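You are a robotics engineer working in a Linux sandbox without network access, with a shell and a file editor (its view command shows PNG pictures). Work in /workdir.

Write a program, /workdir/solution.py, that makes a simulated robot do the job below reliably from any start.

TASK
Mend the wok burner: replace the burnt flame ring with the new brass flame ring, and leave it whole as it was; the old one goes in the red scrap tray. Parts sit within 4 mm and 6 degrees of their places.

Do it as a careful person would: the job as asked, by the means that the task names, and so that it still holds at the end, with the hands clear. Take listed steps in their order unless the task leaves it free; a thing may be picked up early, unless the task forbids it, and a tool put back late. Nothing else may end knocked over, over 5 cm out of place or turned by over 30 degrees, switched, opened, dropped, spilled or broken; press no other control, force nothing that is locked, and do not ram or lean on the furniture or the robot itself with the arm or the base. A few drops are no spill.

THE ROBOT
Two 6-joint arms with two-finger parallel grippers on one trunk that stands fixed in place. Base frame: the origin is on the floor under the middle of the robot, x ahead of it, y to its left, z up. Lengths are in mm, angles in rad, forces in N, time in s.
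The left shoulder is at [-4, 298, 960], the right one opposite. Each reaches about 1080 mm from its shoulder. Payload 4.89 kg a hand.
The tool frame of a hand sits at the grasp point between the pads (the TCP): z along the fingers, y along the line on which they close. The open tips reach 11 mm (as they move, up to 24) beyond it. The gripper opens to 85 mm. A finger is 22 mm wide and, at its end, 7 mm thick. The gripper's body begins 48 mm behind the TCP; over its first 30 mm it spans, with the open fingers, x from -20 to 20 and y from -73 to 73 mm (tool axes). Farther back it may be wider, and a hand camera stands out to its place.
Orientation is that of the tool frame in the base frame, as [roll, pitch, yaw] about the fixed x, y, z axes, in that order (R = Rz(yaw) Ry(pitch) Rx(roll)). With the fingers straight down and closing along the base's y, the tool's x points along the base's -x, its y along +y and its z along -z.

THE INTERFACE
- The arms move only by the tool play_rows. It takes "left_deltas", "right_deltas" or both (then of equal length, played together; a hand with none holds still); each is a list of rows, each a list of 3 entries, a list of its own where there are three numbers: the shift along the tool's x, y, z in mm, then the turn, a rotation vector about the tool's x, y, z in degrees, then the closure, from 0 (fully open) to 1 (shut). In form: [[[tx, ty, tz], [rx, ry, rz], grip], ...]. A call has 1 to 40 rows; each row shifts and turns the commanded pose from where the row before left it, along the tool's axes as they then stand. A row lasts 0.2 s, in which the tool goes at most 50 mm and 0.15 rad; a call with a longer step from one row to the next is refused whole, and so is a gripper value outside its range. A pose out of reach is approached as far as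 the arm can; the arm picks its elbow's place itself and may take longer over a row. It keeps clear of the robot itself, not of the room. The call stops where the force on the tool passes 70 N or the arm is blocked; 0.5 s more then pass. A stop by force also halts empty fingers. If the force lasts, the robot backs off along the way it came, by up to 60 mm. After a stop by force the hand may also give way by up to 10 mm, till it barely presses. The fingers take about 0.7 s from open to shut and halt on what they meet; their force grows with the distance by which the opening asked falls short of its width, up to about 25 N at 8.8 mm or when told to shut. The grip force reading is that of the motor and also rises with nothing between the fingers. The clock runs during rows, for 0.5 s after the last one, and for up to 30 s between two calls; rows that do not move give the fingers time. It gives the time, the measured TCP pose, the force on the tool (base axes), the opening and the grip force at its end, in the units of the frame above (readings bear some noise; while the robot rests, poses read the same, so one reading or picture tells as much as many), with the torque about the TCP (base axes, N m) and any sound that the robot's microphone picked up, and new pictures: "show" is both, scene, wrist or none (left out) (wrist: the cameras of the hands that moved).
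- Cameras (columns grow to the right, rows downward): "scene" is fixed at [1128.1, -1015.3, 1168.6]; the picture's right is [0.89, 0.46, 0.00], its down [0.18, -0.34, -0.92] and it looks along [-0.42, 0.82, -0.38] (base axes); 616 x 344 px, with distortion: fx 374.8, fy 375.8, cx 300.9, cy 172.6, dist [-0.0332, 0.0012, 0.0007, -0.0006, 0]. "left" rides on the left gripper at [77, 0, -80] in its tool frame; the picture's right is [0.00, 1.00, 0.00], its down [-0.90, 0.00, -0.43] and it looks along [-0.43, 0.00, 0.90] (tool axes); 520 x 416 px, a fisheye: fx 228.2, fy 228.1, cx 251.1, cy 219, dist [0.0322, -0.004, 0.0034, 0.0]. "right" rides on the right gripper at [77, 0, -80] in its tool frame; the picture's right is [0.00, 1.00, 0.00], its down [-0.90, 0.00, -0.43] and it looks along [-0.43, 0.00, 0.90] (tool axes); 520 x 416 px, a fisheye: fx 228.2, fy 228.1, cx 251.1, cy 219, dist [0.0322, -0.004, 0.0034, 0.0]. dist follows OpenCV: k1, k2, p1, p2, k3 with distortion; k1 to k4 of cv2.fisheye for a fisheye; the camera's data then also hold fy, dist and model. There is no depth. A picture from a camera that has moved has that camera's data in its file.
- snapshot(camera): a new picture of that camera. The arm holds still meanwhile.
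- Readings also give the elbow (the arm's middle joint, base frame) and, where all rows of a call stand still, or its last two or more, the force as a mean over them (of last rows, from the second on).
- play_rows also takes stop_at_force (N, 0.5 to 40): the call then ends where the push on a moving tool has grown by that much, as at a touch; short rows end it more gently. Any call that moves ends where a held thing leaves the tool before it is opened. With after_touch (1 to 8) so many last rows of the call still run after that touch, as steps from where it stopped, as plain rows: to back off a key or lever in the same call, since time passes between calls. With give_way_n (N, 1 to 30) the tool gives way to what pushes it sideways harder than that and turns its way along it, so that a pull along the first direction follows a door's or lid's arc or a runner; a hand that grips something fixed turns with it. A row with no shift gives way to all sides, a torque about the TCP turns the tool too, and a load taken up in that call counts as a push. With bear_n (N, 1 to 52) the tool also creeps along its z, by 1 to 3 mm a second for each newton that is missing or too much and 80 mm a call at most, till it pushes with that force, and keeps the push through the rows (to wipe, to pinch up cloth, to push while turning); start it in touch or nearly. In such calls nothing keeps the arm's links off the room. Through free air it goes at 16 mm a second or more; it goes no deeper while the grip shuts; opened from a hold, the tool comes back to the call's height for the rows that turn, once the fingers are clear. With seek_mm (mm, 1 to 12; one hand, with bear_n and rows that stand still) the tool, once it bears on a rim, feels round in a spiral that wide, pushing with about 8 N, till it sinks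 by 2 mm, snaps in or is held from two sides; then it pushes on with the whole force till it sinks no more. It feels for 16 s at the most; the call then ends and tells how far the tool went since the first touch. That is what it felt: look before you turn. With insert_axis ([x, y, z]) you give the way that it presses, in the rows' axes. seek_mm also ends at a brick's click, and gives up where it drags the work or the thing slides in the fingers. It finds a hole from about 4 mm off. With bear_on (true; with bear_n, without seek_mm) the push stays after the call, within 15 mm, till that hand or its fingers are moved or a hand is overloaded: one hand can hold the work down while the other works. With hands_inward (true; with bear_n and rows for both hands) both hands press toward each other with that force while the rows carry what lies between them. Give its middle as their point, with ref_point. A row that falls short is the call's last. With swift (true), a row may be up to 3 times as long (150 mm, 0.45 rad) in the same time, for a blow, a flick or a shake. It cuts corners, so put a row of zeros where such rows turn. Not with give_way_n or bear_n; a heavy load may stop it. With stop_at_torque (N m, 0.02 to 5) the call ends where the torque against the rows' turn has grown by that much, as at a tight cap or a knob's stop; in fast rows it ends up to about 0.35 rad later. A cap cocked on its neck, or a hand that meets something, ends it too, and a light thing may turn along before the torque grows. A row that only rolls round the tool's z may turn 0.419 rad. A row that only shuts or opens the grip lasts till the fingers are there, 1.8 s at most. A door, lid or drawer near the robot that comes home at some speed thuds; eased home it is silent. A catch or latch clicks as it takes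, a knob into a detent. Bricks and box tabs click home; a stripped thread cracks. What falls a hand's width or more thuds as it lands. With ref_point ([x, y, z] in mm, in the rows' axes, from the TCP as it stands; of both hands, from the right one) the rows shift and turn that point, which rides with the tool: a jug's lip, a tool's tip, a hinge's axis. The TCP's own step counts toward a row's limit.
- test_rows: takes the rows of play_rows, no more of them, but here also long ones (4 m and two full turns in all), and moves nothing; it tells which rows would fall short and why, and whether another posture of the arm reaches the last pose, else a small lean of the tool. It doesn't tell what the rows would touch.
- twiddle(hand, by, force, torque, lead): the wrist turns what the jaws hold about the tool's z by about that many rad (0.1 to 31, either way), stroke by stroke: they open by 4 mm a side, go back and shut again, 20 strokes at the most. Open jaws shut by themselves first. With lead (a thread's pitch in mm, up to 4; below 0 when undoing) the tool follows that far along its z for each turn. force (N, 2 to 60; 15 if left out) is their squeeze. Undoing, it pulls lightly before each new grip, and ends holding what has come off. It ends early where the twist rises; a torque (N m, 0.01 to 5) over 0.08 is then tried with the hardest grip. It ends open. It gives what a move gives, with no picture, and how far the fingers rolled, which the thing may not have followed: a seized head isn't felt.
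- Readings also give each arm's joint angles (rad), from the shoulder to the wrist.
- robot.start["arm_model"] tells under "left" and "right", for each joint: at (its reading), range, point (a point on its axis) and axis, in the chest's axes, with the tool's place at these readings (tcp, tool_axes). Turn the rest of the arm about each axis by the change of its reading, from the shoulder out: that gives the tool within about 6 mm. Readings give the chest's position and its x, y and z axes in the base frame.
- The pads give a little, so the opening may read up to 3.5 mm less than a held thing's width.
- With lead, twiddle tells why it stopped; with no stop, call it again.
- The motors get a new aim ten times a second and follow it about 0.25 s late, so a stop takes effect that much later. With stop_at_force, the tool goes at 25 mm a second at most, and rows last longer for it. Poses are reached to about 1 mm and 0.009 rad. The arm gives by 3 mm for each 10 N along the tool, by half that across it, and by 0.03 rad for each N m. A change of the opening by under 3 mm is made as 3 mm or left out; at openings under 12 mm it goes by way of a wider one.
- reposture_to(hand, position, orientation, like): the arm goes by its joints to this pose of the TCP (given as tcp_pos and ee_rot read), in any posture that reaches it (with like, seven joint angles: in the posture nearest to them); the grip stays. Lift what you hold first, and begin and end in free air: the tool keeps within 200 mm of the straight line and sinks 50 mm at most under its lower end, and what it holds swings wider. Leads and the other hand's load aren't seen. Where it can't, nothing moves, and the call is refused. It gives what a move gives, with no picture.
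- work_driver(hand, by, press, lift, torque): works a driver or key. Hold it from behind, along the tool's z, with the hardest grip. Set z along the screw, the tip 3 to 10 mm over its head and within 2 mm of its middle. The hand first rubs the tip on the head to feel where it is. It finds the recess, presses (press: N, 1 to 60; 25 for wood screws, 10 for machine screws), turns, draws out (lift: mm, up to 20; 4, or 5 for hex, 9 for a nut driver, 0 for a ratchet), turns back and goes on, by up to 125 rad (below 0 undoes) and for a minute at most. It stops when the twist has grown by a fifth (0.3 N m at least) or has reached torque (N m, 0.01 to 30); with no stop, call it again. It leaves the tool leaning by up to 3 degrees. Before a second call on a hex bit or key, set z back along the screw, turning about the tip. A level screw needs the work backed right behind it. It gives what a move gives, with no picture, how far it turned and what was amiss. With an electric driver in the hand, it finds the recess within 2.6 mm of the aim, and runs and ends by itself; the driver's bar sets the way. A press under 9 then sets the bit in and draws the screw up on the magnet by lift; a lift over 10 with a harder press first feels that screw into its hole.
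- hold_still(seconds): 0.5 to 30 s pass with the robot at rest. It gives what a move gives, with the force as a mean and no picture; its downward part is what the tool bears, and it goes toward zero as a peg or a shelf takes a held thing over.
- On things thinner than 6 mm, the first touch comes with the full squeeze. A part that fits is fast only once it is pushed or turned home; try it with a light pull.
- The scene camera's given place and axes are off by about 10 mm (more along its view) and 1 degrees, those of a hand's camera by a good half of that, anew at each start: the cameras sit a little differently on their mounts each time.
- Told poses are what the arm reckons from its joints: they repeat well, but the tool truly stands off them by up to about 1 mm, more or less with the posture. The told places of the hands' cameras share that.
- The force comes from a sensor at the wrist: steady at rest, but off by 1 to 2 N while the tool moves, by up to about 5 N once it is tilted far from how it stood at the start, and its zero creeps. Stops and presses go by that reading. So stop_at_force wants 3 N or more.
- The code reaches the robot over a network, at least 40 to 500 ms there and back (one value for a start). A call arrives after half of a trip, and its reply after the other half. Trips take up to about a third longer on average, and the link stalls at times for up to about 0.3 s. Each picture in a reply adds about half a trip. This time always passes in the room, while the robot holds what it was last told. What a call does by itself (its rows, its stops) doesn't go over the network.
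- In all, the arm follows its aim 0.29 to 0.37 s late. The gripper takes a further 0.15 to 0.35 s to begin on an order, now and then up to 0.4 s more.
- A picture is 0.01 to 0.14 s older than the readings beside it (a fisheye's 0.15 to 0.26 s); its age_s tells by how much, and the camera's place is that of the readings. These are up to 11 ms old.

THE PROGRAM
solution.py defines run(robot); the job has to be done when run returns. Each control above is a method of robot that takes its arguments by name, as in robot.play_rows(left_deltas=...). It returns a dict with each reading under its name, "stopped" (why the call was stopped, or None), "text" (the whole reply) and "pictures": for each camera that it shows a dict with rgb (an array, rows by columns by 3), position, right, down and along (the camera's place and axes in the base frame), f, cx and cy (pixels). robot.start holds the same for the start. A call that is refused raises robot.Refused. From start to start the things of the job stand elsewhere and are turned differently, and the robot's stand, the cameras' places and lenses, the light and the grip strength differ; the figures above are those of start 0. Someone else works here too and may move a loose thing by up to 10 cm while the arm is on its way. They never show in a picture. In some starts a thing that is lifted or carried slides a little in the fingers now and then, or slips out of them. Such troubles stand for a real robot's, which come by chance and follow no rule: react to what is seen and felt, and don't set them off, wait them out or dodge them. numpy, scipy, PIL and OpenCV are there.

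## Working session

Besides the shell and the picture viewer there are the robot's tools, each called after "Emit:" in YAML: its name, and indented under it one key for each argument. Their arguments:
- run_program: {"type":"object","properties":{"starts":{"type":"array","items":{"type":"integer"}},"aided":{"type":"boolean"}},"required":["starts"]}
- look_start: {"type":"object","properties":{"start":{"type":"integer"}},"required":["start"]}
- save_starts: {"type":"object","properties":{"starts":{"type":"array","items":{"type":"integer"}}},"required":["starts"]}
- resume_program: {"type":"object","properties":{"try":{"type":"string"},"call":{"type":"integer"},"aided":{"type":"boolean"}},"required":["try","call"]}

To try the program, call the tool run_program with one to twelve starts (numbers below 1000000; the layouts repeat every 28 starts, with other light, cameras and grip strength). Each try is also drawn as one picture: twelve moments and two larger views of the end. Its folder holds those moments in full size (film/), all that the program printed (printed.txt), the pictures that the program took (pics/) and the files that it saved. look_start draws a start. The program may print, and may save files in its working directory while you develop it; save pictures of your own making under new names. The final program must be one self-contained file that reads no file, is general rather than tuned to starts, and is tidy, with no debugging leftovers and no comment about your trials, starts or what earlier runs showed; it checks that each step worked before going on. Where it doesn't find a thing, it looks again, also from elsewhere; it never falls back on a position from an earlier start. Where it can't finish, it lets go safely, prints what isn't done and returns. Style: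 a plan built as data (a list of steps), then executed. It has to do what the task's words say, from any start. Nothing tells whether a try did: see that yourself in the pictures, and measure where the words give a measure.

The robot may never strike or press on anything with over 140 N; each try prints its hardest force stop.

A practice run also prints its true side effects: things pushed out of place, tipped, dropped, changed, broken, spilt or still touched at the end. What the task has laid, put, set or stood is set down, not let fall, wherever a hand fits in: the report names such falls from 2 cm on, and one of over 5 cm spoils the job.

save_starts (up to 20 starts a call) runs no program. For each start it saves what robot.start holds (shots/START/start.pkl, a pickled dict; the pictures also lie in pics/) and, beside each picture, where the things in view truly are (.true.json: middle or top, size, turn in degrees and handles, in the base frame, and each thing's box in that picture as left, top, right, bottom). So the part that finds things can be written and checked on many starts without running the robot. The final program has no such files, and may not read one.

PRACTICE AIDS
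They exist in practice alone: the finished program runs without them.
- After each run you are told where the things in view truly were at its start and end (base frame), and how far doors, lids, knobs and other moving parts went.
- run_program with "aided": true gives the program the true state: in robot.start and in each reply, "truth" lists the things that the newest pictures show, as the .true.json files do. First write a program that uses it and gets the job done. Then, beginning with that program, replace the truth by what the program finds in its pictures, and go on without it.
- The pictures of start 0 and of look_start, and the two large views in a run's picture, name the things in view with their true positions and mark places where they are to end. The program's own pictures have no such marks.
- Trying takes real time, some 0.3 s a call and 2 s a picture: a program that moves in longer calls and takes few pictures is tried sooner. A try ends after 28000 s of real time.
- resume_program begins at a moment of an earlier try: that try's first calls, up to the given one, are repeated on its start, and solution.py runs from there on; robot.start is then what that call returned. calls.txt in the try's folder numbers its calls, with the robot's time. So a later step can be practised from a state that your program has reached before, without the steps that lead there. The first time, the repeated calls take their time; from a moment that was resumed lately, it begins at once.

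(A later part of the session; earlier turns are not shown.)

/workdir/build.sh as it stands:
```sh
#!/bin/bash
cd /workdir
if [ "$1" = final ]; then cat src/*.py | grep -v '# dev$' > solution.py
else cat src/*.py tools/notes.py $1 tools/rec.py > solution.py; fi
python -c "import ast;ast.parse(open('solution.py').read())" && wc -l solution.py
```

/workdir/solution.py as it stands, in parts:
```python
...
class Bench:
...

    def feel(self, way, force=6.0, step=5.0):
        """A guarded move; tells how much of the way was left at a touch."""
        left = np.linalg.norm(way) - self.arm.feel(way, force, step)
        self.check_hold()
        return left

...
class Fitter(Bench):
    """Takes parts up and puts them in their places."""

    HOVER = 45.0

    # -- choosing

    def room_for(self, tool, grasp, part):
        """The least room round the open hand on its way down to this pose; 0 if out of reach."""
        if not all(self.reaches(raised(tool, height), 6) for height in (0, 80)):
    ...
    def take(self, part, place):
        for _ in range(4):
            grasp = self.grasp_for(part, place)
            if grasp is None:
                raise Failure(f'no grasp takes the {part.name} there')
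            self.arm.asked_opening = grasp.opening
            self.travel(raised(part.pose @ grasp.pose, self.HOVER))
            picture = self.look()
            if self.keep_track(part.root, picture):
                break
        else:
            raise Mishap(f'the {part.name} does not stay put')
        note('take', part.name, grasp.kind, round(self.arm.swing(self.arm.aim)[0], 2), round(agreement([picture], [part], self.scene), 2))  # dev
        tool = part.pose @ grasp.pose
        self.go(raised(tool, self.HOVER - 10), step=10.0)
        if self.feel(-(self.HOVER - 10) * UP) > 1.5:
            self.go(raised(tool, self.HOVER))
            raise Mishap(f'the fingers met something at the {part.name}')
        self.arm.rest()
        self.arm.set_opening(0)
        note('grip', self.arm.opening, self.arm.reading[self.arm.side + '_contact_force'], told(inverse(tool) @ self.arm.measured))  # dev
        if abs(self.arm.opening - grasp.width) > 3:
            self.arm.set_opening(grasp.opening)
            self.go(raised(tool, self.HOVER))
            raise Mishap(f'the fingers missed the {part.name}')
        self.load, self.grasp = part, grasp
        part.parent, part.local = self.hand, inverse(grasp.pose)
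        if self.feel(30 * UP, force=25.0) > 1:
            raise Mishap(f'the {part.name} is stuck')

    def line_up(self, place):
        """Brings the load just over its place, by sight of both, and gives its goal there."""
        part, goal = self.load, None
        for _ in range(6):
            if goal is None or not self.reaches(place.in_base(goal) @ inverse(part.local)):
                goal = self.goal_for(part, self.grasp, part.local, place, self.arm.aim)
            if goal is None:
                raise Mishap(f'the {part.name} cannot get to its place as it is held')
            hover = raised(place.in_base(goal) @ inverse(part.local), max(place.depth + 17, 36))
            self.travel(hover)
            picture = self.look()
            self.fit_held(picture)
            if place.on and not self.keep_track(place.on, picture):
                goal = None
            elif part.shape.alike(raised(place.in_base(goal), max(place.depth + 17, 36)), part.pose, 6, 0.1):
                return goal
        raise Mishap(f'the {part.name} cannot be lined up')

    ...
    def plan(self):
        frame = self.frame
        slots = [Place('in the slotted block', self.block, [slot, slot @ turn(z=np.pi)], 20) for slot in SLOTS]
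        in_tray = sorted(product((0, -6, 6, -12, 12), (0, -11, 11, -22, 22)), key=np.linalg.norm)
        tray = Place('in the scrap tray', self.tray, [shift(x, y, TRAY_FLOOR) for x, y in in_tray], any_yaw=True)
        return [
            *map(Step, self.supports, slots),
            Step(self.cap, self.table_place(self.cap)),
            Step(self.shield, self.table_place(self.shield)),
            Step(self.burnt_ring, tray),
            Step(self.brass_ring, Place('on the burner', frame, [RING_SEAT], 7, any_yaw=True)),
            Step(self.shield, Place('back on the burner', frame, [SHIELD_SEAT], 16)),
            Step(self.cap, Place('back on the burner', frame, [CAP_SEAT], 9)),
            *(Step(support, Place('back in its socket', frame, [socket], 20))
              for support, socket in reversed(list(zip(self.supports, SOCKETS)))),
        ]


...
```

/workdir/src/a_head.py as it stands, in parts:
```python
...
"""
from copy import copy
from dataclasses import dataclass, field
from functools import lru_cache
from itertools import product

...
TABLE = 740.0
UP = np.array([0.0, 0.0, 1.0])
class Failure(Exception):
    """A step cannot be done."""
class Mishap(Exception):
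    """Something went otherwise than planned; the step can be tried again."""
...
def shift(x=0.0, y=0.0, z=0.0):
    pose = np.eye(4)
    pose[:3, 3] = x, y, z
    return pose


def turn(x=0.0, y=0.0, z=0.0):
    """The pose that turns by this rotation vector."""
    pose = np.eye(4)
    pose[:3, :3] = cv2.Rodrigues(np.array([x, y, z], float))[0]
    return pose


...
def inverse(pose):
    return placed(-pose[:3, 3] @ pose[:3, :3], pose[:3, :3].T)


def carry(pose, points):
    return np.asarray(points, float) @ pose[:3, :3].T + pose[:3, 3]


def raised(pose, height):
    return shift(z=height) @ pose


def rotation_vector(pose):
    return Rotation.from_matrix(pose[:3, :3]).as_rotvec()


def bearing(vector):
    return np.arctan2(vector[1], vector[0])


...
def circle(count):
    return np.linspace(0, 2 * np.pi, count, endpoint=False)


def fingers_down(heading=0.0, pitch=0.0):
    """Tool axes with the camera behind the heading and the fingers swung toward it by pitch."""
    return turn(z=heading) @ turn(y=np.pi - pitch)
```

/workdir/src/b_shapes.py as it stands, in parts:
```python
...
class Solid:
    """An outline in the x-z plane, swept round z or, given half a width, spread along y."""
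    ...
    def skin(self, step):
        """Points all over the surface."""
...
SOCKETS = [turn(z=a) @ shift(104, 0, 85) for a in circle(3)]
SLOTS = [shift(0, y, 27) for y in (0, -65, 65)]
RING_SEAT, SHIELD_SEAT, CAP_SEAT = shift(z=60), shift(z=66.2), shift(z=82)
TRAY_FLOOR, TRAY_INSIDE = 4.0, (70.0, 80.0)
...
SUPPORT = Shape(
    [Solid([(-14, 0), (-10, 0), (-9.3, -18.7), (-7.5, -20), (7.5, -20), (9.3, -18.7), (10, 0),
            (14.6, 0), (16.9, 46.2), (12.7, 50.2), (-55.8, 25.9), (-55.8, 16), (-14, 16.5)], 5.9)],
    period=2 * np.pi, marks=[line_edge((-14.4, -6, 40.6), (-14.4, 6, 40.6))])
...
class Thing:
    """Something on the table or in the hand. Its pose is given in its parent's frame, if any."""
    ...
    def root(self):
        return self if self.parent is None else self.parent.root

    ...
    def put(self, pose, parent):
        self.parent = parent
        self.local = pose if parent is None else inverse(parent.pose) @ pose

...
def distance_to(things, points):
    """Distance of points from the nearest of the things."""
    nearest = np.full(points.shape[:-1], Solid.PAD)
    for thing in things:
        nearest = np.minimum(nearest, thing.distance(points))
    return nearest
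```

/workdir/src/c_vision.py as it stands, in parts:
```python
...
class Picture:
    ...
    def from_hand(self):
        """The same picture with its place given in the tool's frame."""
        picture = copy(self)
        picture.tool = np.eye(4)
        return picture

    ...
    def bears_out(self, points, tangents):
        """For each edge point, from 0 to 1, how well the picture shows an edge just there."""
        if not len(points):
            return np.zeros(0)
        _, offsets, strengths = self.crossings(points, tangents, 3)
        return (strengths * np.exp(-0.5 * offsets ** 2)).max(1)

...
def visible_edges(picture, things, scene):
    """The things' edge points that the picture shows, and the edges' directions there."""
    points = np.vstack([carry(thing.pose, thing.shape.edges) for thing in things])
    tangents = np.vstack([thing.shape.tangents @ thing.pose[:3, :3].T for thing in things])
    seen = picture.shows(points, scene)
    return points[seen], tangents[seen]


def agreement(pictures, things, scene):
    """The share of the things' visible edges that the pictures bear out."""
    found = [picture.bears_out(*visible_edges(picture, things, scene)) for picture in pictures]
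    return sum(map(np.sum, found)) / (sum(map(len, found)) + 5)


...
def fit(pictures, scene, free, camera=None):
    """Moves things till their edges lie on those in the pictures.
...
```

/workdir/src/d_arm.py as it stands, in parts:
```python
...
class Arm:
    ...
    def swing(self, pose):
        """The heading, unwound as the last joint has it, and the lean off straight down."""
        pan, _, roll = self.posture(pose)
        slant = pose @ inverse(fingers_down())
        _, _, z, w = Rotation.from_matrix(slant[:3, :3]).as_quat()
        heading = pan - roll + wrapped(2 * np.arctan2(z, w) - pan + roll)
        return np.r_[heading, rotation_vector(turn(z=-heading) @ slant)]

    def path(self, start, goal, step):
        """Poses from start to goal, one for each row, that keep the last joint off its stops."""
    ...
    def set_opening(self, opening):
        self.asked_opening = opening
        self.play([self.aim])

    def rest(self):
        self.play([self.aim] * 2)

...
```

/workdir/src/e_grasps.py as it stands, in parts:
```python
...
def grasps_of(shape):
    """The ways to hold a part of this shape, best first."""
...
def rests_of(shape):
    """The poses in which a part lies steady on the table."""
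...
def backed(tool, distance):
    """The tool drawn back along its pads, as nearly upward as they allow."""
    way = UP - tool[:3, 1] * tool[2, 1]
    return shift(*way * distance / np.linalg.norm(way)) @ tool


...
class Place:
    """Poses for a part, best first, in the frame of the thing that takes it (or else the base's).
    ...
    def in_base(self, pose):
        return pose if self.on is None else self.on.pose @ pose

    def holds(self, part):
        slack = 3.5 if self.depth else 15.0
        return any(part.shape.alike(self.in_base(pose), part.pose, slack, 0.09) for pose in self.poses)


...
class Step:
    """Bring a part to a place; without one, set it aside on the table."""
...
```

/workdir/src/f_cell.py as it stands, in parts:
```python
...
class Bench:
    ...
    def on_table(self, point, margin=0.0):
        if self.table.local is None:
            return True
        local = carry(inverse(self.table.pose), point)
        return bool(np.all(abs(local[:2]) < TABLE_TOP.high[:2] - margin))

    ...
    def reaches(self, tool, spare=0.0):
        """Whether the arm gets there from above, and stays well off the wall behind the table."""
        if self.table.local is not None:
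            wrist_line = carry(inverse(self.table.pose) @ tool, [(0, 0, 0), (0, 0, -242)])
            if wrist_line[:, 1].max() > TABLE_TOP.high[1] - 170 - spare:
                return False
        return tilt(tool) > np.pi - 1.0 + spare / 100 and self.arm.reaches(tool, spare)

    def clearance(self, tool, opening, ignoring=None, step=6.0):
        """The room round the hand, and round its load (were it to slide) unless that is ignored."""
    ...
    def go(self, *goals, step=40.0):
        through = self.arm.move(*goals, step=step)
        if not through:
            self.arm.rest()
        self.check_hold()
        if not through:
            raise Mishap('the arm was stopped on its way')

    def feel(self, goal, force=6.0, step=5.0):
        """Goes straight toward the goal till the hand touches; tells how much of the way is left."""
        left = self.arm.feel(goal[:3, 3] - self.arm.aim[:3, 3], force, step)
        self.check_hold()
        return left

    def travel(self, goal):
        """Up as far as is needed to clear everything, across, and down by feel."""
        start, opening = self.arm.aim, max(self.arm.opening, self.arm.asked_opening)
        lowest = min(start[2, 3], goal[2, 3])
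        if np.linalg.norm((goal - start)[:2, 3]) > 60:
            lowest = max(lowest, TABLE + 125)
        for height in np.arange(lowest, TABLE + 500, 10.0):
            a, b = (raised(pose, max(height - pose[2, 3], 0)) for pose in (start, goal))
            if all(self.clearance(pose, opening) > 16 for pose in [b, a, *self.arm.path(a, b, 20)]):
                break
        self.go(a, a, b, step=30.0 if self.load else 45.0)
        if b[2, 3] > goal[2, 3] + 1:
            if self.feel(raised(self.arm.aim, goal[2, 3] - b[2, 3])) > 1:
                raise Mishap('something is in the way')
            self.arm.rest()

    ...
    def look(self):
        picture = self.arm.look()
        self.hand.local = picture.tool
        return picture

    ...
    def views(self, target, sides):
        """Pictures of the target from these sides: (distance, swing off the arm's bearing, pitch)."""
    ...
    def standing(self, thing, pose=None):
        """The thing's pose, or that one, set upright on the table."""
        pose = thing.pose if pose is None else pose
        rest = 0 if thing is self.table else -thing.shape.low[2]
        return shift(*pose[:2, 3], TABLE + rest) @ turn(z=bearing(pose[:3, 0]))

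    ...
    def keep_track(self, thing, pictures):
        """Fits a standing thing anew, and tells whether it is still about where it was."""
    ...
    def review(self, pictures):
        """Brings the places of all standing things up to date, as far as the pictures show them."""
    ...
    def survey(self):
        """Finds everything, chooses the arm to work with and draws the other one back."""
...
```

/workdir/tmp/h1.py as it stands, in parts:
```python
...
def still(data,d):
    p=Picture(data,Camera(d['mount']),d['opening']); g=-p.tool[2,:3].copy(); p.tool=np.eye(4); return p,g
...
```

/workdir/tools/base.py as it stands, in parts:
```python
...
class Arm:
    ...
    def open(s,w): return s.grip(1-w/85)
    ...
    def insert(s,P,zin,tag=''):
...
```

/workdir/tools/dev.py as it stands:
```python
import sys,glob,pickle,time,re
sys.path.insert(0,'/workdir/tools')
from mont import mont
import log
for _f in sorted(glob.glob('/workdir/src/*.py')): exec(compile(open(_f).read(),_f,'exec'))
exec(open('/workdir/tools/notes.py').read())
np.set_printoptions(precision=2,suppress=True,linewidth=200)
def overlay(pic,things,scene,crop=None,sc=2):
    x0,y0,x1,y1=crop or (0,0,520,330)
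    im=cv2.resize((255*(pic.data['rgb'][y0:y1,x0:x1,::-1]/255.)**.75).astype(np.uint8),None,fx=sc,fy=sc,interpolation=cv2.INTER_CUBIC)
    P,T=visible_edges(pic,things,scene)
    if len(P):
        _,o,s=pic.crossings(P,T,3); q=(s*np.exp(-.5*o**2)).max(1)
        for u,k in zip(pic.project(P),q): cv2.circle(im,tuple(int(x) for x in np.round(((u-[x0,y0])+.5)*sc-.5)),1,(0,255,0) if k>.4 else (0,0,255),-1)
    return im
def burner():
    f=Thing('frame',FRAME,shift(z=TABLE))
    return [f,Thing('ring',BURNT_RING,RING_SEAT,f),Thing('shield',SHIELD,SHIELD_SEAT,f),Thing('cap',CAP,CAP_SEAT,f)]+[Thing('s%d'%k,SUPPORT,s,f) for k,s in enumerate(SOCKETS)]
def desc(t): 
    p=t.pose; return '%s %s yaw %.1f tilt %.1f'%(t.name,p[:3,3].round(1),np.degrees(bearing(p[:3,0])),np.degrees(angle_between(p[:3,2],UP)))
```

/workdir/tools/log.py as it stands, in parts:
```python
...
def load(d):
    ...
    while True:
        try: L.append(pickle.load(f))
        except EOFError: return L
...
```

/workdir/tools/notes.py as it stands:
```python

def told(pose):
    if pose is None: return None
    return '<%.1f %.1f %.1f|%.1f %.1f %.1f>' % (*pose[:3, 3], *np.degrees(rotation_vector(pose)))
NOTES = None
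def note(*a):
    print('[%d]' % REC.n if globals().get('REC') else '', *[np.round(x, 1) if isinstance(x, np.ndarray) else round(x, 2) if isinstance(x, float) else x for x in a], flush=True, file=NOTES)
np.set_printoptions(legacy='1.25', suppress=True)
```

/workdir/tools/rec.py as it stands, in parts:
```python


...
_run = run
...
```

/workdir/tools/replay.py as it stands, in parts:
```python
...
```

```bash
cd /workdir && python - <<'E'
p='/workdir/src/f_cell.py'; s=open(p).read()
s=s.replace('''    def feel(self, goal, force=6.0, step=5.0):
        """Goes straight toward the goal till the hand touches; tells how much of the way is left."""
        left = self.arm.feel(goal[:3, 3] - self.arm.aim[:3, 3], force, step)''','''    def feel(self, way, force=6.0, step=5.0):
        """Goes the way till the hand touches something, and tells how much of it is left."""
        left = self.arm.feel(way, force, step)''')
s=s.replace("if self.feel(raised(self.arm.aim, goal[2, 3] - b[2, 3])) > 1:","if self.feel((goal - b)[:3, 3]) > 1:")
open(p,'w').write(s)
E
cat > src/g_job.py <<'E'


# ---------------------------------------------------------------- handling the parts

class Fitter(Bench):
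    """Takes parts up and puts them in their places."""

    HOVER = 45.0
    OFFSETS = [(0, 0), (0, 0.9), (0, -0.9), (2.5, 0), (-2.5, 0), (0, 1.8), (0, -1.8), (2.5, 1),
               (-2.5, -1), (2.5, -1), (-2.5, 1), (5, 0), (-5, 0)]

    def __init__(self, robot):
        super().__init__(robot)
        self.gripped = None
        self.slots = [Place('in the slotted block', self.block, [slot, slot @ turn(z=np.pi)], 20)
                      for slot in SLOTS]
        self.sockets = [Place('back in its socket', self.frame, [socket], 20) for socket in SOCKETS]

    # -- choosing

    def room_for(self, tool, grasp, part):
        """The room to spare round the open hand on its way down to this pose; 0 if there is none.

        More is asked for before a part is taken than when it is in the hand already.
        """
        needed, spare, above = (0.3, 0, 30) if self.load else (1.5, 6, 80)
        if not (self.reaches(tool, spare) and self.reaches(raised(tool, above), spare)):
            return 0.0
        room = np.inf
        for distance in (0, 12, 25, self.HOVER):
            room = min(room, self.clearance(backed(tool, distance), grasp.opening, part, 4.0))
            if room < needed:
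                return 0.0
        return room

    def wrist_turn(self, tool, other):
        return abs(self.arm.swing(tool)[0] - self.arm.swing(other)[0])

    def goal_for(self, part, grasp, place, coming_from):
        """The best of the place's poses for a part in this grasp, or None."""
        hold = inverse(part.local) if self.load else grasp.pose
        for pose in place.poses:
            goals = [pose @ turn(z=yaw) for yaw in (circle(24) if place.any_yaw else [0])]
            options = [(goal, place.in_base(goal) @ hold) for goal in goals]
            for goal, tool in sorted(options, key=lambda item: self.wrist_turn(item[1], coming_from)):
                if self.room_for(tool, grasp, part):
                    return goal
        return None

    def grasp_for(self, part, place):
        """The best grasp that serves both where the part is and where it is to go, or None."""
        if self.load:
            return None if self.goal_for(part, self.grasp, place, self.arm.aim) is None else self.grasp
        best, least, hopeless = None, np.inf, set()
        for grasp in grasps_of(part.shape):
            if grasp.cost > least:
                break
            tool = part.pose @ grasp.pose
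            room = 0 if grasp.kind in hopeless else self.room_for(tool, grasp, part)
            if not room:
                continue
            goal = self.goal_for(part, grasp, place, tool)
            if goal is None:
                hopeless.update([grasp.kind] * place.any_yaw)
                continue
            turning = (self.wrist_turn(tool, self.arm.aim) / 2
                       + self.wrist_turn(tool, place.in_base(goal) @ grasp.pose))
            cost = grasp.cost + 0.05 * turning + 0.5 / room
            if cost < least:
                best, least = grasp, cost
        return best

    def free_spots(self, part, radius, near):
        """Spots with that much room on the table, within easy reach; first those near a point."""
        others = [thing for thing in self.scene if thing is not part]
        disc = Solid([(0, 0), (radius, 0), (radius, 30), (0, 30)]).skin(15.0)
        spots = carry(self.table.pose, np.mgrid[-600:600:20, -350:350:20, 0:1].reshape(3, -1).T)
        spots = sorted((spot for spot in spots if self.on_table(spot, radius + 40)),
                       key=lambda spot: np.linalg.norm(spot - near)
                       + 150 * (not self.on_table(spot, radius + 110)))
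        for spot in spots:
            tool = shift(*spot + 60 * UP) @ fingers_down(bearing(spot - self.arm.base))
            if self.reaches(tool, 20) and distance_to(others, spot + disc).min() > 35:
                yield spot

    def aside(self, part):
        """A place on the table for a round part."""
        spots = islice(self.free_spots(part, part.shape.radius, self.frame.middle), 12)
        return Place('aside', None, [self.standing(part, shift(*spot)) for spot in spots], any_yaw=True)

    def stops_for(self, part):
        """Places where a part can be set down to be taken anew."""
        if part.shape is not SUPPORT:
            return [self.aside(part)]
        others = [support for support in self.supports if support is not part]
        stops = [place for place in self.slots + self.sockets if not any(map(place.holds, others))]
        ahead = (self.table.middle - self.arm.base) * (1, 1, 0)
        for spot in islice(self.free_spots(part, 60, self.arm.base + 600 * ahead / np.linalg.norm(ahead)), 1):
            poses = [shift(*spot[:2]) @ turn(z=yaw) @ rest for rest in rests_of(SUPPORT) for yaw in circle(8)]
            stops += [Place('on the table', self.table, [inverse(self.table.pose) @ pose]) for pose in poses]
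        return stops

    def route(self, part, place, regrasp):
        """The grasp and the next stop on the way to the place that needs the fewest regrasps.

        With regrasp, the part in the hand is to be set down on the table first.
        """
        def kinds(stop):
            if stop not in usable:
                load, self.load = self.load, None
                samples = {grasp.kind: grasp for grasp in grasps_of(part.shape)}.values()
                usable[stop] = {grasp.kind for grasp in samples
                                if self.goal_for(part, grasp, stop, self.arm.aim) is not None}
                self.load = load
            return usable[stop]

        level, spare, usable = [place], None, {}
        while level:
            for stop in level:
                grasp = None if regrasp and stop.depth else self.grasp_for(part, stop)
                if grasp:
                    return grasp, stop
            if spare is None:
                spare = [stop for stop in self.stops_for(part) if stop is not place]
            onward = set().union(*map(kinds, level))
            level = [stop for stop in spare if kinds(stop) & onward or not part.shape.period]
            spare = [stop for stop in spare if stop not in level]
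        raise Failure(f'no grasp takes the {part.name} {place.name}')

    # -- seeing the parts

    def fit_resting(self, part, pictures, spread=1.2):
        """Fits a part that rests on something else, and tells how well the pictures agree."""
        about, angle = part.pose @ shift(*part.shape.middle), spread / 50
        fit(pictures, self.scene,
            [(part, about, [spread] * 3 + [angle, angle, angle * bool(part.shape.period)])])
        return agreement(pictures, [part], self.scene)

    def confirm(self, part, pictures):
        """Raises a mishap unless the pictures show the part about where it is thought to be."""
        former = part.pose
        if not self.keep_track(part.root, pictures):
            raise Mishap(f'the {part.root.name} has been moved')
        if part.parent is not None:
            score = self.fit_resting(part, pictures)
            note('confirm', part.name, round(score, 2), told(inverse(former) @ part.pose))  # dev
            if score < 0.4:
                self.lost = part
                raise Mishap(f'the {part.name} is not where it should be')

    def fit_held(self, pictures):
        """Finds the load in the fingers, in which it may have slid down or turned.

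        Only edges that stay put from picture to picture count, since the background does not.
        """
        stills = [picture.from_hand() for picture in pictures]
        part, down = Thing(self.load.name, self.load.shape), -pictures[-1].tool[2, :3]
        spread = (1, 0.5, 2, 0.004, 0.03, 0.004) if self.grasp.width == 12 else (2, 1, 2, 0.04, 0.04, 0.01)
        best = -np.inf
        for angle, slide in product((0, 0.13, -0.13, 0.27, -0.27), range(0, 33, 4)):
            part.local = shift(*slide * down) @ turn(y=angle) @ self.gripped
            fit(stills, [part], [(part, np.eye(4), spread)])
            points, tangents = visible_edges(stills[0], [part], [part])
            shown = np.prod([still.bears_out(points, tangents) + 0.05 for still in stills], axis=0)
            shown, weights = shown ** (1 / len(stills)), 1 + 1.5 * tangents[:, 1] ** 2
            change = part.local @ inverse(self.gripped)
            along = change[:3, 3] @ down
            odd = (np.linalg.norm(change[:3, 3] - along * down) / 1.5,
                   np.linalg.norm(rotation_vector(change)) / 0.035)
            merit = (shown - 0.3) @ weights - 4 * min(abs(along) / 3, 1) - 2 * np.log1p(np.square(odd)).sum()
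            if merit > best:
                best, self.load.local = merit, part.local
                share = shown @ weights / (weights.sum() + 5)  # dev
            if merit > 60:
                break
        note('held', part.name, len(pictures), round(best, 1), round(share, 2), told(self.load.local @ inverse(self.gripped)))  # dev

    def recover(self):
        """Finds the part that has gone astray, however it lies."""
        part = self.lost
        near, part.parent, part.local = part.middle, None, None
        pictures = self.views(np.r_[near[:2], TABLE + 40], [(300, 0, 0), (250, 1.7, 0.15), (250, -1.7, 0.15), (250, 0.4, 0.5)])
        _pickle.dump(dict(part=part.name, near=near, mount=self.arm.camera.mount, pics=[p.data for p in pictures], things={t.name: (t.parent and t.parent.name, t.local) for t in self.things + [self.table]}), open('lost.pkl', 'wb'))  # dev
        raise Failure(f'the {part.name} is not to be found')

    # -- taking and placing

    def take(self, part, grasp):
        self.arm.asked_opening = grasp.opening
        self.travel(backed(part.pose @ grasp.pose, self.HOVER))
        self.confirm(part, [self.look()])
        note('take', part.name, np.round(grasp.kind, 2), round(self.arm.swing(self.arm.aim)[0], 2))  # dev
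        tool = part.pose @ grasp.pose
        self.go(backed(tool, self.HOVER - 10), step=10.0)
        if self.feel((tool - self.arm.aim)[:3, 3]) > 1.5:
            raise Mishap(f'the fingers met something at the {part.name}')
        self.arm.rest()
        self.arm.set_opening(0)
        note('grip', self.arm.opening, self.arm.force, told(inverse(tool) @ self.arm.measured))  # dev
        if not -4 < self.arm.opening - grasp.width < 3:
            self.arm.set_opening(grasp.opening)
            raise Mishap(f'the fingers missed the {part.name}')
        miss = (tool[:3, 3] - self.arm.position) @ tool[:3, :3] * (1, 0, 1)
        self.load, self.grasp, self.gripped = part, grasp, shift(*miss) @ inverse(grasp.pose)
        part.parent, part.local = self.hand, self.gripped
        if self.feel(30 * UP, force=25.0) > 1:
            self.feel((tool - self.arm.aim)[:3, 3] - UP, force=40.0)
            self.let_go(self.table)
            self.lost = part
            raise Mishap(f'the {part.name} is stuck')

    def line_up(self, place):
        """Brings the load over its place, by sight of both, and gives its goal there."""
        part = self.load
        goal = self.goal_for(part, self.grasp, place, self.arm.aim)
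        if goal is None:
            raise Mishap(f'the {part.name} cannot get to its place as it is held')
        pictures = []
        for sideways, height in ((14, 60), (-14, 37)):
            self.travel(raised(place.in_base(goal) @ inverse(part.local), height) @ shift(y=sideways))
            pictures.append(self.look())
            self.fit_held(pictures)
        if not self.keep_track(place.on, pictures):
            raise Mishap(f'the {place.on.name} has been moved')
        return goal

    def steer_to(self, tool):
        """Makes good what the joints' friction has left of the level way to the pose."""
        self.arm.rest()
        for _ in range(2):
            miss = (tool[:3, 3] - self.arm.position) * (1, 1, 0)
            note('   steer', miss)  # dev
            if np.linalg.norm(miss) < 0.55:
                break
            if np.linalg.norm(miss) > 5:
                raise Mishap('the arm does not get there')
            self.go(shift(*miss * 0.7) @ self.arm.aim)

    def lower_into(self, place, goal, offset):
        """Lowers the load by feel, that far off its goal, and tells whether it went home."""
        seat = place.in_base(goal)
        tool = shift(*seat[:3, :2] @ offset) @ seat @ inverse(self.load.local)
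        self.go(raised(tool, 37), step=10.0)
        if not self.feel((place.depth + 5 - 37) * UP) and place.depth:
            self.steer_to(tool)
        for force in (5.0, 14.0):
            free = self.arm.force  # dev
            self.feel((tool[2, 3] - 5 - self.arm.aim[2, 3]) * UP, force, step=1.5)
            short = self.arm.aim[2, 3] - tool[2, 3]
            note('lower', offset, round(short, 1), 'F', (self.arm.force - free) @ seat[:3, :3], 'at', (self.arm.position - seat[:3, 3] + (seat @ inverse(self.load.local))[:3, 3] * 0 - ((seat @ inverse(self.load.local))[:3, 3] - seat[:3, 3])) @ seat[:3, :3])  # dev
            if not 2.5 < short < place.depth - 2:
                break
        if -4.9 < short < (2.5 if place.depth else 9.0):
            return True
        self.go(raised(tool, 50), step=12.0)
        return False

    def let_go(self, on):
        part, self.load = self.load, None
        part.put(part.pose, on)
        self.arm.set_opening(self.grasp.opening)
        self.go(backed(self.arm.aim, self.HOVER), step=12.0)

    def set_down(self, place):
        """Puts the load in the place, trying close by if it lands on the rim; tells if that worked."""
        part = self.load
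        for offset in self.OFFSETS if place.depth else [(0, 0)]:
            goal = self.line_up(place)
            if self.lower_into(place, goal, offset):
                self.let_go(place.on)
                part.local = goal
                self.confirm(part, [self.look()])
                return True
        return False

    def back_off(self):
        """Draws the hand back from whatever it has met and takes a new look at the table."""
        self.go(backed(self.arm.aim, 50), step=12.0)
        if not self.lost:
            self.review(self.views(np.r_[self.arm.aim[:2, 3], TABLE], [(360, 0, 0)]))

    def do(self, step):
        """Works at the step till the part is seen in its place."""
        part, upset, regrasp = step.part, False, False
        for _ in range(14):
            try:
                if upset:
                    self.back_off()
                if self.lost:
                    self.recover()
                place = step.place or self.aside(part)
                if not self.load and place.holds(part):
                    part.put(part.pose, place.on)
                    return
                grasp, stop = self.route(part, place, regrasp and self.load)
                if not self.load:
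                    self.take(part, grasp)
                regrasp = upset = not self.set_down(stop)
            except Mishap as mishap:
                note('MISHAP', mishap)  # dev
                upset = True
        raise Failure(f'the {part.name} does not get to its place')

    def withdraw(self):
        """Sets down whatever is still in the hand and takes the hand clear."""
        with suppress(Mishap, self.robot.Refused):
            if self.load:
                for spot in islice(self.free_spots(self.load, 60, self.load.middle), 1):
                    with suppress(Mishap):
                        self.travel(shift(*spot + 70 * UP - self.load.middle) @ self.arm.aim)
            if self.load:
                self.feel((TABLE - self.arm.aim[2, 3]) * UP)
                self.let_go(self.table)
        if self.arm:
            with suppress(Mishap, self.robot.Refused):
                self.go(raised(self.arm.aim, max(TABLE + 260 - self.arm.aim[2, 3], 1)))

    # -- the plan

    def plan(self):
        frame = self.frame
        spots = sorted(product((0, -6, 6, -12, 12), (0, -11, 11, -22, 22)), key=np.linalg.norm)
        tray = Place('in the scrap tray', self.tray, [shift(x, y, TRAY_FLOOR) for x, y in spots], any_yaw=True)
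        return [
            *map(Step, self.supports, self.slots),
            Step(self.cap),
            Step(self.shield),
            Step(self.burnt_ring, tray),
            Step(self.brass_ring, Place('on the burner', frame, [RING_SEAT], 7, any_yaw=True)),
            Step(self.shield, Place('back on the burner', frame, [SHIELD_SEAT], 16)),
            Step(self.cap, Place('back on the burner', frame, [CAP_SEAT], 9)),
            *map(Step, self.supports[::-1], self.sockets[::-1]),
        ]


def run(robot):
    fitter = Fitter(robot)
    steps = fitter.plan()
    try:
        fitter.survey()
        while steps:
            note('==', steps[0])  # dev
            fitter.do(steps[0])
            del steps[0]
    except (Failure, Mishap, robot.Refused) as trouble:
        note('FAIL', trouble)  # dev
        print(f'Stopped: {trouble}. Not done: {"; ".join(map(str, steps))}.')
    fitter.withdraw()
E
sed -i 's/^from itertools import product/from itertools import islice, product/; s/^from copy import copy/from contextlib import suppress\nfrom copy import copy/' src/a_head.py
python - <<'E'
p='/workdir/src/g_job.py'; s=open(p).read()
s=s.replace("(self.arm.position - seat[:3, 3] + (seat @ inverse(self.load.local))[:3, 3] * 0 - ((seat @ inverse(self.load.local))[:3, 3] - seat[:3, 3]))","(self.arm.position - (seat @ inverse(self.load.local))[:3, 3])")
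open(p,'w').write(s)
E
cat > tmp/s1.py <<'E'
import sys; sys.path.insert(0,'tools')
from replay import *
old=Fitter.do
def hook(self,step):
    t=time.time()
    for st in self.plan()[:3]:
        g,stop=self.route(st.part,st.place,False); print(st,np.round(g.kind,2),stop.name,round(time.time()-t,1))
    print(len(self.aside(self.shield).poses),round(time.time()-t,1))
    raise StopIteration
Fitter.do=hook
t0=time.time(); go(sys.argv[1],16); print(time.time()-t0)
E
python tmp/s1.py 016_start12 | cut -c1-170;  python tmp/s1.py 016_start15 | cut -c1-170
```

```text
[4] search burner frame [0.44, 0.46, 0.47, 0.25] <770.7 -355.2 738.3|-0.2 0.0 -86.1>
[9] mount <-3.7 1.7 -1.6|-0.2 0.1 -0.2> ['<775.4 -357.0 740.0|0.0 -0.0 -86.5>']
[9] mount <0.4 0.5 0.4|0.1 0.7 0.2> ['<775.4 -357.0 740.0|-0.0 -0.0 -86.5>']
[9] search slotted block [0.92, 0.52, 0.55, 0.22] <629.0 -134.3 740.4|0.0 -0.0 44.9>
[9] search brass flame ring [0.8, 0.38, 0.28, 0.08] <517.7 -199.4 740.5|0.1 0.0 0.0>
[9] search scrap tray [0.71, 0.57, 0.21, 0.22] <1008.6 -561.6 739.8|-0.1 -0.1 123.2>
[9] mount <-3.8 1.6 -1.4|-0.3 0.1 -0.2> ['<775.5 -356.9 739.9|0.0 -0.0 -86.4>', '<629.1 -133.9 739.9|0.0 -0.0 45.0>', '<517.4 -199.1 740.0|0.0 0.0 0.0>', '<1009.0 -561.2 
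[9] mount <2.3 -0.7 -0.8|0.0 0.6 0.0> ['<775.5 -356.9 740.0|-0.0 -0.0 -86.5>', '<629.0 -133.9 739.8|-0.0 -0.0 45.0>', '<517.5 -199.2 740.0|0.0 0.0 0.0>', '<1009.0 -561.2 
[9] search leaflet [0.74, 0.38, 0.65, 0.36] <976.0 -172.2 740.9|-0.2 -0.0 45.8>
[9] search table [0.4, 0.6, 0.38, 0.34] <877.7 -281.9 739.4|-0.0 -0.1 135.2>
[15] mount <-3.0 1.8 -1.7|-0.3 0.0 -0.3> ['<775.5 -356.8 740.1|0.0 -0.0 -86.4>', '<629.1 -133.8 739.9|0.0 -0.0 45.0>', '<517.6 -199.0 739.8|0.0 0.0 0.0>', '<1010.4 -561.1
[15] track burner frame 0.78 <0.1 -0.0 0.0|-0.0 -0.0 0.0>
[15] == put the pan support 1 in the slotted block
put the pan support 1 in the slotted block [3.14 0.  ] in the slotted block 0.0
put the pan support 2 in the slotted block [3.14 0.  ] in the slotted block 0.1
put the pan support 3 in the slotted block [3.14 0.  ] in the slotted block 0.2
12 0.7
15.244010925292969
[4] search burner frame [0.52, 0.52, 0.47, 0.18] <773.8 367.1 732.7|-0.1 0.1 101.5>
[9] mount <-3.6 -0.3 -0.7|-0.5 0.0 -0.5> ['<771.8 366.2 739.9|-0.0 0.0 101.2>']
[9] mount <0.5 6.4 -0.6|0.3 0.2 -0.5> ['<771.8 366.2 740.0|-0.0 -0.0 101.2>']
[9] search slotted block [0.9, 0.45, 0.53, 0.25] <490.1 400.2 740.1|0.0 0.0 90.0>
[9] search brass flame ring [0.79, 0.37, 0.39, 0.21] <554.7 257.7 740.0|0.0 0.0 0.0>
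[9] search scrap tray [0.68, 0.39, 0.27, 0.23] <1045.1 327.9 739.2|-0.2 -0.0 174.5>
[9] mount <-4.6 -0.7 -1.1|-0.6 0.1 -0.4> ['<771.9 366.3 740.0|-0.0 -0.0 101.1>', '<490.2 400.2 739.9|-0.0 0.0 90.0>', '<554.9 257.7 739.9|0.0 -0.0 -0.0>', '<1045.7 329.8 
[9] mount <-0.0 5.9 0.4|0.1 0.3 -0.7> ['<771.9 366.4 740.3|-0.0 0.0 101.1>', '<490.2 400.2 740.0|-0.0 -0.0 90.0>', '<554.9 257.7 740.1|-0.0 0.0 -0.0>', '<1045.7 329.8 739
[9] search leaflet [0.65, 0.64, 0.66, 0.72] <841.1 687.4 741.6|-0.1 0.1 88.3>
[9] search table [0.42, 0.53, 0.58, 0.05] <772.7 471.1 739.1|0.1 0.0 0.2>
[15] mount <-4.8 -0.3 -0.4|-0.5 0.2 -0.4> ['<772.1 366.4 740.0|-0.0 0.0 101.1>', '<490.6 400.1 740.0|-0.0 -0.0 90.0>', '<555.3 257.8 739.8|0.0 -0.0 -0.0>', '<1045.8 330.2
[15] track burner frame 0.79 <0.0 0.0 0.0|-0.0 -0.0 -0.0>
[15] == put the pan support 1 in the slotted block
put the pan support 1 in the slotted block [3.14 0.  ] in the slotted block 0.0
put the pan support 2 in the slotted block [3.14 0.  ] in the slotted block 0.1
put the pan support 3 in the slotted block [ 3.14 -0.47] in the slotted block 0.2
12 0.7
15.527878522872925
```

```bash
cd /workdir && ./build.sh
```

```text
1491 solution.py
```

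Emit:
run_program:
  starts: [2,4,6,10,11,15,16,17]

```text
start 2: the program ran to its end; ended at 563 s after 285 calls; force stops 0; side effects: none; picture: runs/019_start2/film.png
truly, at the start (base frame, mm): wok burner frame middle [858.0, -231.0, 782.0], turned -34.0 degrees; wind shield middle [863.0, -223.0, 821.0], turned -34.0 degrees; brass flame ring middle [617.0, -133.0, 751.0], turned 160.0 degrees; burner cap middle [863.0, -223.0, 826.0], turned -34.0 degrees; pan support middle [911.0, -154.0, 840.0], turned 56.0 degrees; pan support middle [779.0, -217.0, 840.0], turned 176.0 degrees; pan support middle [900.0, -299.0, 840.0], turned -64.0 degrees; burnt flame ring middle [863.0, -223.0, 811.0], turned -34.0 degrees; red scrap tray top [1041.0, -444.0, 744.0], turned -26.0 degrees; slotted block middle [700.0, 7.0, 753.0], turned -45.0 degrees
truly, at the end (base frame, mm): wok burner frame middle [858.0, -231.0, 782.0], turned -34.0 degrees; wind shield middle [864.0, -223.0, 821.0], turned -33.0 degrees; brass flame ring middle [863.0, -223.0, 811.0], turned 155.0 degrees; burner cap middle [864.0, -223.0, 826.0], turned -35.0 degrees; pan support middle [912.0, -153.0, 840.0], turned 55.0 degrees; pan support middle [780.0, -217.0, 840.0], turned 176.0 degrees; pan support middle [901.0, -300.0, 840.0], turned -65.0 degrees; burnt flame ring middle [1042.0, -443.0, 755.0], turned -42.0 degrees; red scrap tray top [1041.0, -444.0, 744.0], turned -26.0 degrees; leaflet middle [1089.0, 5.0, 873.0], turned -51.0 degrees; slotted block middle [700.0, 7.0, 753.0], turned -45.0 degrees; red scrap tray middle [1041.0, -444.0, 751.0], turned -26.0 degrees
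real 657 cpu 48 calls 285

start 4: the program ran to its end; ended at 563 s after 289 calls; force stops 0; side effects: none; picture: runs/019_start4/film.png
truly, at the start (base frame, mm): wok burner frame middle [812.0, 325.0, 782.0], turned 11.0 degrees; wind shield middle [810.0, 334.0, 821.0], turned 11.0 degrees; brass flame ring middle [555.0, 260.0, 751.0], turned 22.0 degrees; burner cap middle [810.0, 334.0, 826.0], turned 11.0 degrees; pan support middle [793.0, 416.0, 840.0], turned 101.0 degrees; pan support middle [746.0, 278.0, 840.0], turned -139.0 degrees; pan support middle [890.0, 307.0, 840.0], turned -19.0 degrees; burnt flame ring middle [810.0, 334.0, 811.0], turned 11.0 degrees; red scrap tray top [1098.0, 266.0, 744.0], turned -24.0 degrees; slotted block middle [540.0, 400.0, 753.0], turned 0.0 degrees
truly, at the end (base frame, mm): wok burner frame middle [812.0, 325.0, 782.0], turned 11.0 degrees; wind shield middle [810.0, 334.0, 821.0], turned 11.0 degrees; brass flame ring middle [810.0, 334.0, 811.0], turned 18.0 degrees; burner cap middle [810.0, 333.0, 826.0], turned 12.0 degrees; pan support middle [793.0, 417.0, 840.0], turned 101.0 degrees; pan support middle [746.0, 277.0, 840.0], turned -138.0 degrees; pan support middle [891.0, 307.0, 840.0], turned -19.0 degrees; burnt flame ring middle [1099.0, 267.0, 755.0], turned 11.0 degrees; red scrap tray top [1098.0, 266.0, 744.0], turned -24.0 degrees; leaflet middle [919.0, 617.0, 873.0], turned 0.0 degrees; slotted block middle [540.0, 400.0, 753.0], turned 0.0 degrees; red scrap tray middle [1098.0, 266.0, 751.0], turned -24.0 degrees
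real 667 cpu 55 calls 289

start 6: the program ran to its end; ended at 711 s after 304 calls; force stops 0; side effects: none; picture: runs/019_start6/film.png
truly, at the start (base frame, mm): wok burner frame middle [784.0, -341.0, 782.0], turned -47.0 degrees; wind shield middle [790.0, -334.0, 821.0], turned -47.0 degrees; brass flame ring middle [506.0, -227.0, 751.0], turned 176.0 degrees; burner cap middle [790.0, -334.0, 826.0], turned -47.0 degrees; pan support middle [852.0, -277.0, 840.0], turned 43.0 degrees; pan support middle [709.0, -310.0, 840.0], turned 163.0 degrees; pan support middle [809.0, -417.0, 840.0], turned -77.0 degrees; burnt flame ring middle [790.0, -334.0, 811.0], turned -47.0 degrees; red scrap tray top [968.0, -530.0, 744.0], turned -13.0 degrees; slotted block middle [629.0, -134.0, 753.0], turned -45.0 degrees
truly, at the end (base frame, mm): wok burner frame middle [784.0, -341.0, 782.0], turned -47.0 degrees; wind shield middle [791.0, -334.0, 821.0], turned -47.0 degrees; brass flame ring middle [791.0, -334.0, 811.0], turned 177.0 degrees; burner cap middle [791.0, -334.0, 826.0], turned -44.0 degrees; pan support middle [853.0, -277.0, 840.0], turned 43.0 degrees; pan support middle [709.0, -309.0, 840.0], turned 164.0 degrees; pan support middle [810.0, -417.0, 840.0], turned -77.0 degrees; burnt flame ring middle [972.0, -530.0, 755.0], turned -43.0 degrees; red scrap tray top [968.0, -530.0, 744.0], turned -13.0 degrees; leaflet middle [1026.0, -187.0, 873.0], turned -51.0 degrees; slotted block middle [629.0, -134.0, 753.0], turned -45.0 degrees; red scrap tray middle [968.0, -530.0, 751.0], turned -13.0 degrees
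real 772 cpu 43 calls 304

start 10: the program ran to its end; ended at 234 s after 104 calls; force stops 0; side effects: none; picture: runs/019_start10/film.png
truly, at the start (base frame, mm): wok burner frame middle [848.0, -232.0, 782.0], turned -59.0 degrees; wind shield middle [856.0, -227.0, 821.0], turned -59.0 degrees; brass flame ring middle [593.0, -84.0, 751.0], turned 169.0 degrees; burner cap middle [856.0, -227.0, 826.0], turned -59.0 degrees; pan support middle [928.0, -184.0, 840.0], turned 31.0 degrees; pan support middle [782.0, -186.0, 840.0], turned 151.0 degrees; pan support middle [857.0, -312.0, 840.0], turned -89.0 degrees; burnt flame ring middle [856.0, -227.0, 811.0], turned -59.0 degrees; red scrap tray top [1001.0, -483.0, 744.0], turned -34.0 degrees; slotted block middle [700.0, 7.0, 753.0], turned -45.0 degrees
truly, at the end (base frame, mm): wok burner frame middle [848.0, -232.0, 782.0], turned -59.0 degrees; wind shield middle [855.0, -228.0, 821.0], turned -59.0 degrees; brass flame ring middle [593.0, -84.0, 751.0], turned 169.0 degrees; burner cap middle [912.0, -26.0, 753.0], turned -2.0 degrees; pan support middle [686.0, -7.0, 782.0], turned 45.0 degrees; pan support middle [733.0, -52.0, 782.0], turned 45.0 degrees; pan support middle [641.0, 40.0, 782.0], turned 45.0 degrees; burnt flame ring middle [856.0, -227.0, 811.0], turned -59.0 degrees; red scrap tray top [1001.0, -483.0, 744.0], turned -34.0 degrees; slotted block middle [700.0, 7.0, 753.0], turned -45.0 degrees; leaflet middle [1124.0, -37.0, 873.0], turned -40.0 degrees
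Stopped: the burner cap is not to be found. Not done: put the burner cap aside; put the wind shield aside; put the burnt flame ring in the scrap tray; put the brass flame ring on the burner; put the wind shield back on the burner; put the burner cap back on the burner; put the pan support 3 back in its socket; put the pan support 2 back in its socket; put the pan support 1 back in its socket.
real 281 cpu 22 calls 104

start 11: the program ran to its end; ended at 626 s after 301 calls; force stops 0; side effects: none; picture: runs/019_start11/film.png
truly, at the start (base frame, mm): wok burner frame middle [800.0, 250.0, 782.0], turned -7.0 degrees; wind shield middle [801.0, 259.0, 821.0], turned -7.0 degrees; brass flame ring middle [580.0, 178.0, 751.0], turned 30.0 degrees; burner cap middle [801.0, 259.0, 826.0], turned -7.0 degrees; pan support middle [811.0, 342.0, 840.0], turned 83.0 degrees; pan support middle [723.0, 225.0, 840.0], turned -157.0 degrees; pan support middle [869.0, 208.0, 840.0], turned -37.0 degrees; burnt flame ring middle [801.0, 259.0, 811.0], turned -7.0 degrees; red scrap tray top [1047.0, 198.0, 744.0], turned 6.0 degrees; slotted block middle [540.0, 350.0, 753.0], turned 0.0 degrees; leaflet middle [926.0, 553.0, 873.0], turned 10.0 degrees
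truly, at the end (base frame, mm): wok burner frame middle [800.0, 250.0, 782.0], turned -7.0 degrees; wind shield middle [801.0, 258.0, 821.0], turned -5.0 degrees; brass flame ring middle [801.0, 259.0, 811.0], turned 23.0 degrees; burner cap middle [800.0, 258.0, 826.0], turned -8.0 degrees; pan support middle [811.0, 343.0, 840.0], turned 83.0 degrees; pan support middle [723.0, 225.0, 840.0], turned -156.0 degrees; pan support middle [869.0, 207.0, 840.0], turned -36.0 degrees; burnt flame ring middle [1048.0, 199.0, 755.0], turned -2.0 degrees; red scrap tray top [1047.0, 198.0, 744.0], turned 6.0 degrees; leaflet middle [926.0, 553.0, 873.0], turned 10.0 degrees; slotted block middle [540.0, 351.0, 753.0], turned 0.0 degrees; red scrap tray middle [1047.0, 198.0, 751.0], turned 6.0 degrees
real 761 cpu 55 calls 301

start 15: the program ran to its end; ended at 545 s after 284 calls; force stops 0; side effects: none; picture: runs/019_start15/film.png
truly, at the start (base frame, mm): wok burner frame middle [773.0, 357.0, 782.0], turned 11.0 degrees; wind shield middle [771.0, 366.0, 821.0], turned 11.0 degrees; brass flame ring middle [554.0, 258.0, 751.0], turned 9.0 degrees; burner cap middle [771.0, 366.0, 826.0], turned 11.0 degrees; pan support middle [755.0, 449.0, 840.0], turned 101.0 degrees; pan support middle [708.0, 310.0, 840.0], turned -139.0 degrees; pan support middle [851.0, 338.0, 840.0], turned -19.0 degrees; burnt flame ring middle [771.0, 366.0, 811.0], turned 11.0 degrees; red scrap tray top [1044.0, 328.0, 744.0], turned -6.0 degrees; slotted block middle [490.0, 400.0, 753.0], turned 0.0 degrees
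truly, at the end (base frame, mm): wok burner frame middle [773.0, 357.0, 782.0], turned 11.0 degrees; wind shield middle [771.0, 366.0, 821.0], turned 12.0 degrees; brass flame ring middle [771.0, 367.0, 811.0], turned 6.0 degrees; burner cap middle [772.0, 366.0, 826.0], turned 11.0 degrees; pan support middle [755.0, 449.0, 840.0], turned 101.0 degrees; pan support middle [708.0, 311.0, 840.0], turned -139.0 degrees; pan support middle [851.0, 339.0, 840.0], turned -19.0 degrees; burnt flame ring middle [1041.0, 329.0, 755.0], turned 8.0 degrees; red scrap tray top [1044.0, 328.0, 744.0], turned -6.0 degrees; leaflet middle [842.0, 686.0, 873.0], turned -2.0 degrees; slotted block middle [490.0, 400.0, 753.0], turned 0.0 degrees; red scrap tray middle [1044.0, 328.0, 751.0], turned -6.0 degrees
real 676 cpu 47 calls 284

start 16: the program ran to its end; ended at 631 s after 301 calls; force stops 0; side effects: none; picture: runs/019_start16/film.png
truly, at the start (base frame, mm): wok burner frame middle [789.0, 314.0, 782.0], turned -4.0 degrees; wind shield middle [789.0, 323.0, 821.0], turned -4.0 degrees; brass flame ring middle [451.0, 230.0, 751.0], turned -146.0 degrees; burner cap middle [789.0, 323.0, 826.0], turned -4.0 degrees; pan support middle [795.0, 408.0, 840.0], turned 86.0 degrees; pan support middle [713.0, 286.0, 840.0], turned -154.0 degrees; pan support middle [859.0, 276.0, 840.0], turned -34.0 degrees; burnt flame ring middle [789.0, 323.0, 811.0], turned -4.0 degrees; red scrap tray top [1041.0, 272.0, 744.0], turned -11.0 degrees; slotted block middle [490.0, 400.0, 753.0], turned 0.0 degrees; leaflet middle [874.0, 641.0, 873.0], turned -18.0 degrees
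truly, at the end (base frame, mm): wok burner frame middle [789.0, 314.0, 782.0], turned -4.0 degrees; wind shield middle [789.0, 324.0, 821.0], turned -1.0 degrees; brass flame ring middle [790.0, 323.0, 811.0], turned -151.0 degrees; burner cap middle [789.0, 323.0, 826.0], turned -4.0 degrees; pan support middle [795.0, 408.0, 840.0], turned 86.0 degrees; pan support middle [713.0, 286.0, 840.0], turned -154.0 degrees; pan support middle [859.0, 277.0, 840.0], turned -34.0 degrees; burnt flame ring middle [1037.0, 275.0, 755.0], turned 3.0 degrees; red scrap tray top [1041.0, 272.0, 744.0], turned -11.0 degrees; leaflet middle [874.0, 641.0, 873.0], turned -18.0 degrees; red scrap tray middle [1041.0, 272.0, 751.0], turned -11.0 degrees; slotted block middle [489.0, 400.0, 753.0], turned 0.0 degrees
real 748 cpu 52 calls 301

start 17: the program ran to its end; ended at 572 s after 287 calls; force stops 0; side effects: none; picture: runs/019_start17/film.png
truly, at the start (base frame, mm): wok burner frame middle [808.0, -269.0, 782.0], turned -61.0 degrees; wind shield middle [816.0, -265.0, 821.0], turned -61.0 degrees; brass flame ring middle [635.0, -112.0, 751.0], turned -54.0 degrees; burner cap middle [816.0, -265.0, 826.0], turned -61.0 degrees; pan support middle [890.0, -223.0, 840.0], turned 29.0 degrees; pan support middle [743.0, -221.0, 840.0], turned 149.0 degrees; pan support middle [815.0, -349.0, 840.0], turned -91.0 degrees; burnt flame ring middle [816.0, -265.0, 811.0], turned -61.0 degrees; red scrap tray top [1064.0, -389.0, 744.0], turned -53.0 degrees; slotted block middle [700.0, 7.0, 753.0], turned -45.0 degrees
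truly, at the end (base frame, mm): wok burner frame middle [808.0, -269.0, 782.0], turned -61.0 degrees; wind shield middle [816.0, -265.0, 821.0], turned -63.0 degrees; brass flame ring middle [816.0, -264.0, 811.0], turned -55.0 degrees; burner cap middle [816.0, -265.0, 826.0], turned -60.0 degrees; pan support middle [890.0, -223.0, 840.0], turned 28.0 degrees; pan support middle [743.0, -222.0, 840.0], turned 149.0 degrees; pan support middle [815.0, -350.0, 840.0], turned -91.0 degrees; burnt flame ring middle [1050.0, -390.0, 755.0], turned -68.0 degrees; red scrap tray top [1064.0, -389.0, 744.0], turned -53.0 degrees; leaflet middle [1013.0, 16.0, 873.0], turned -44.0 degrees; red scrap tray middle [1064.0, -389.0, 751.0], turned -53.0 degrees; slotted block middle [700.0, 7.0, 753.0], turned -45.0 degrees
real 694 cpu 53 calls 287
```

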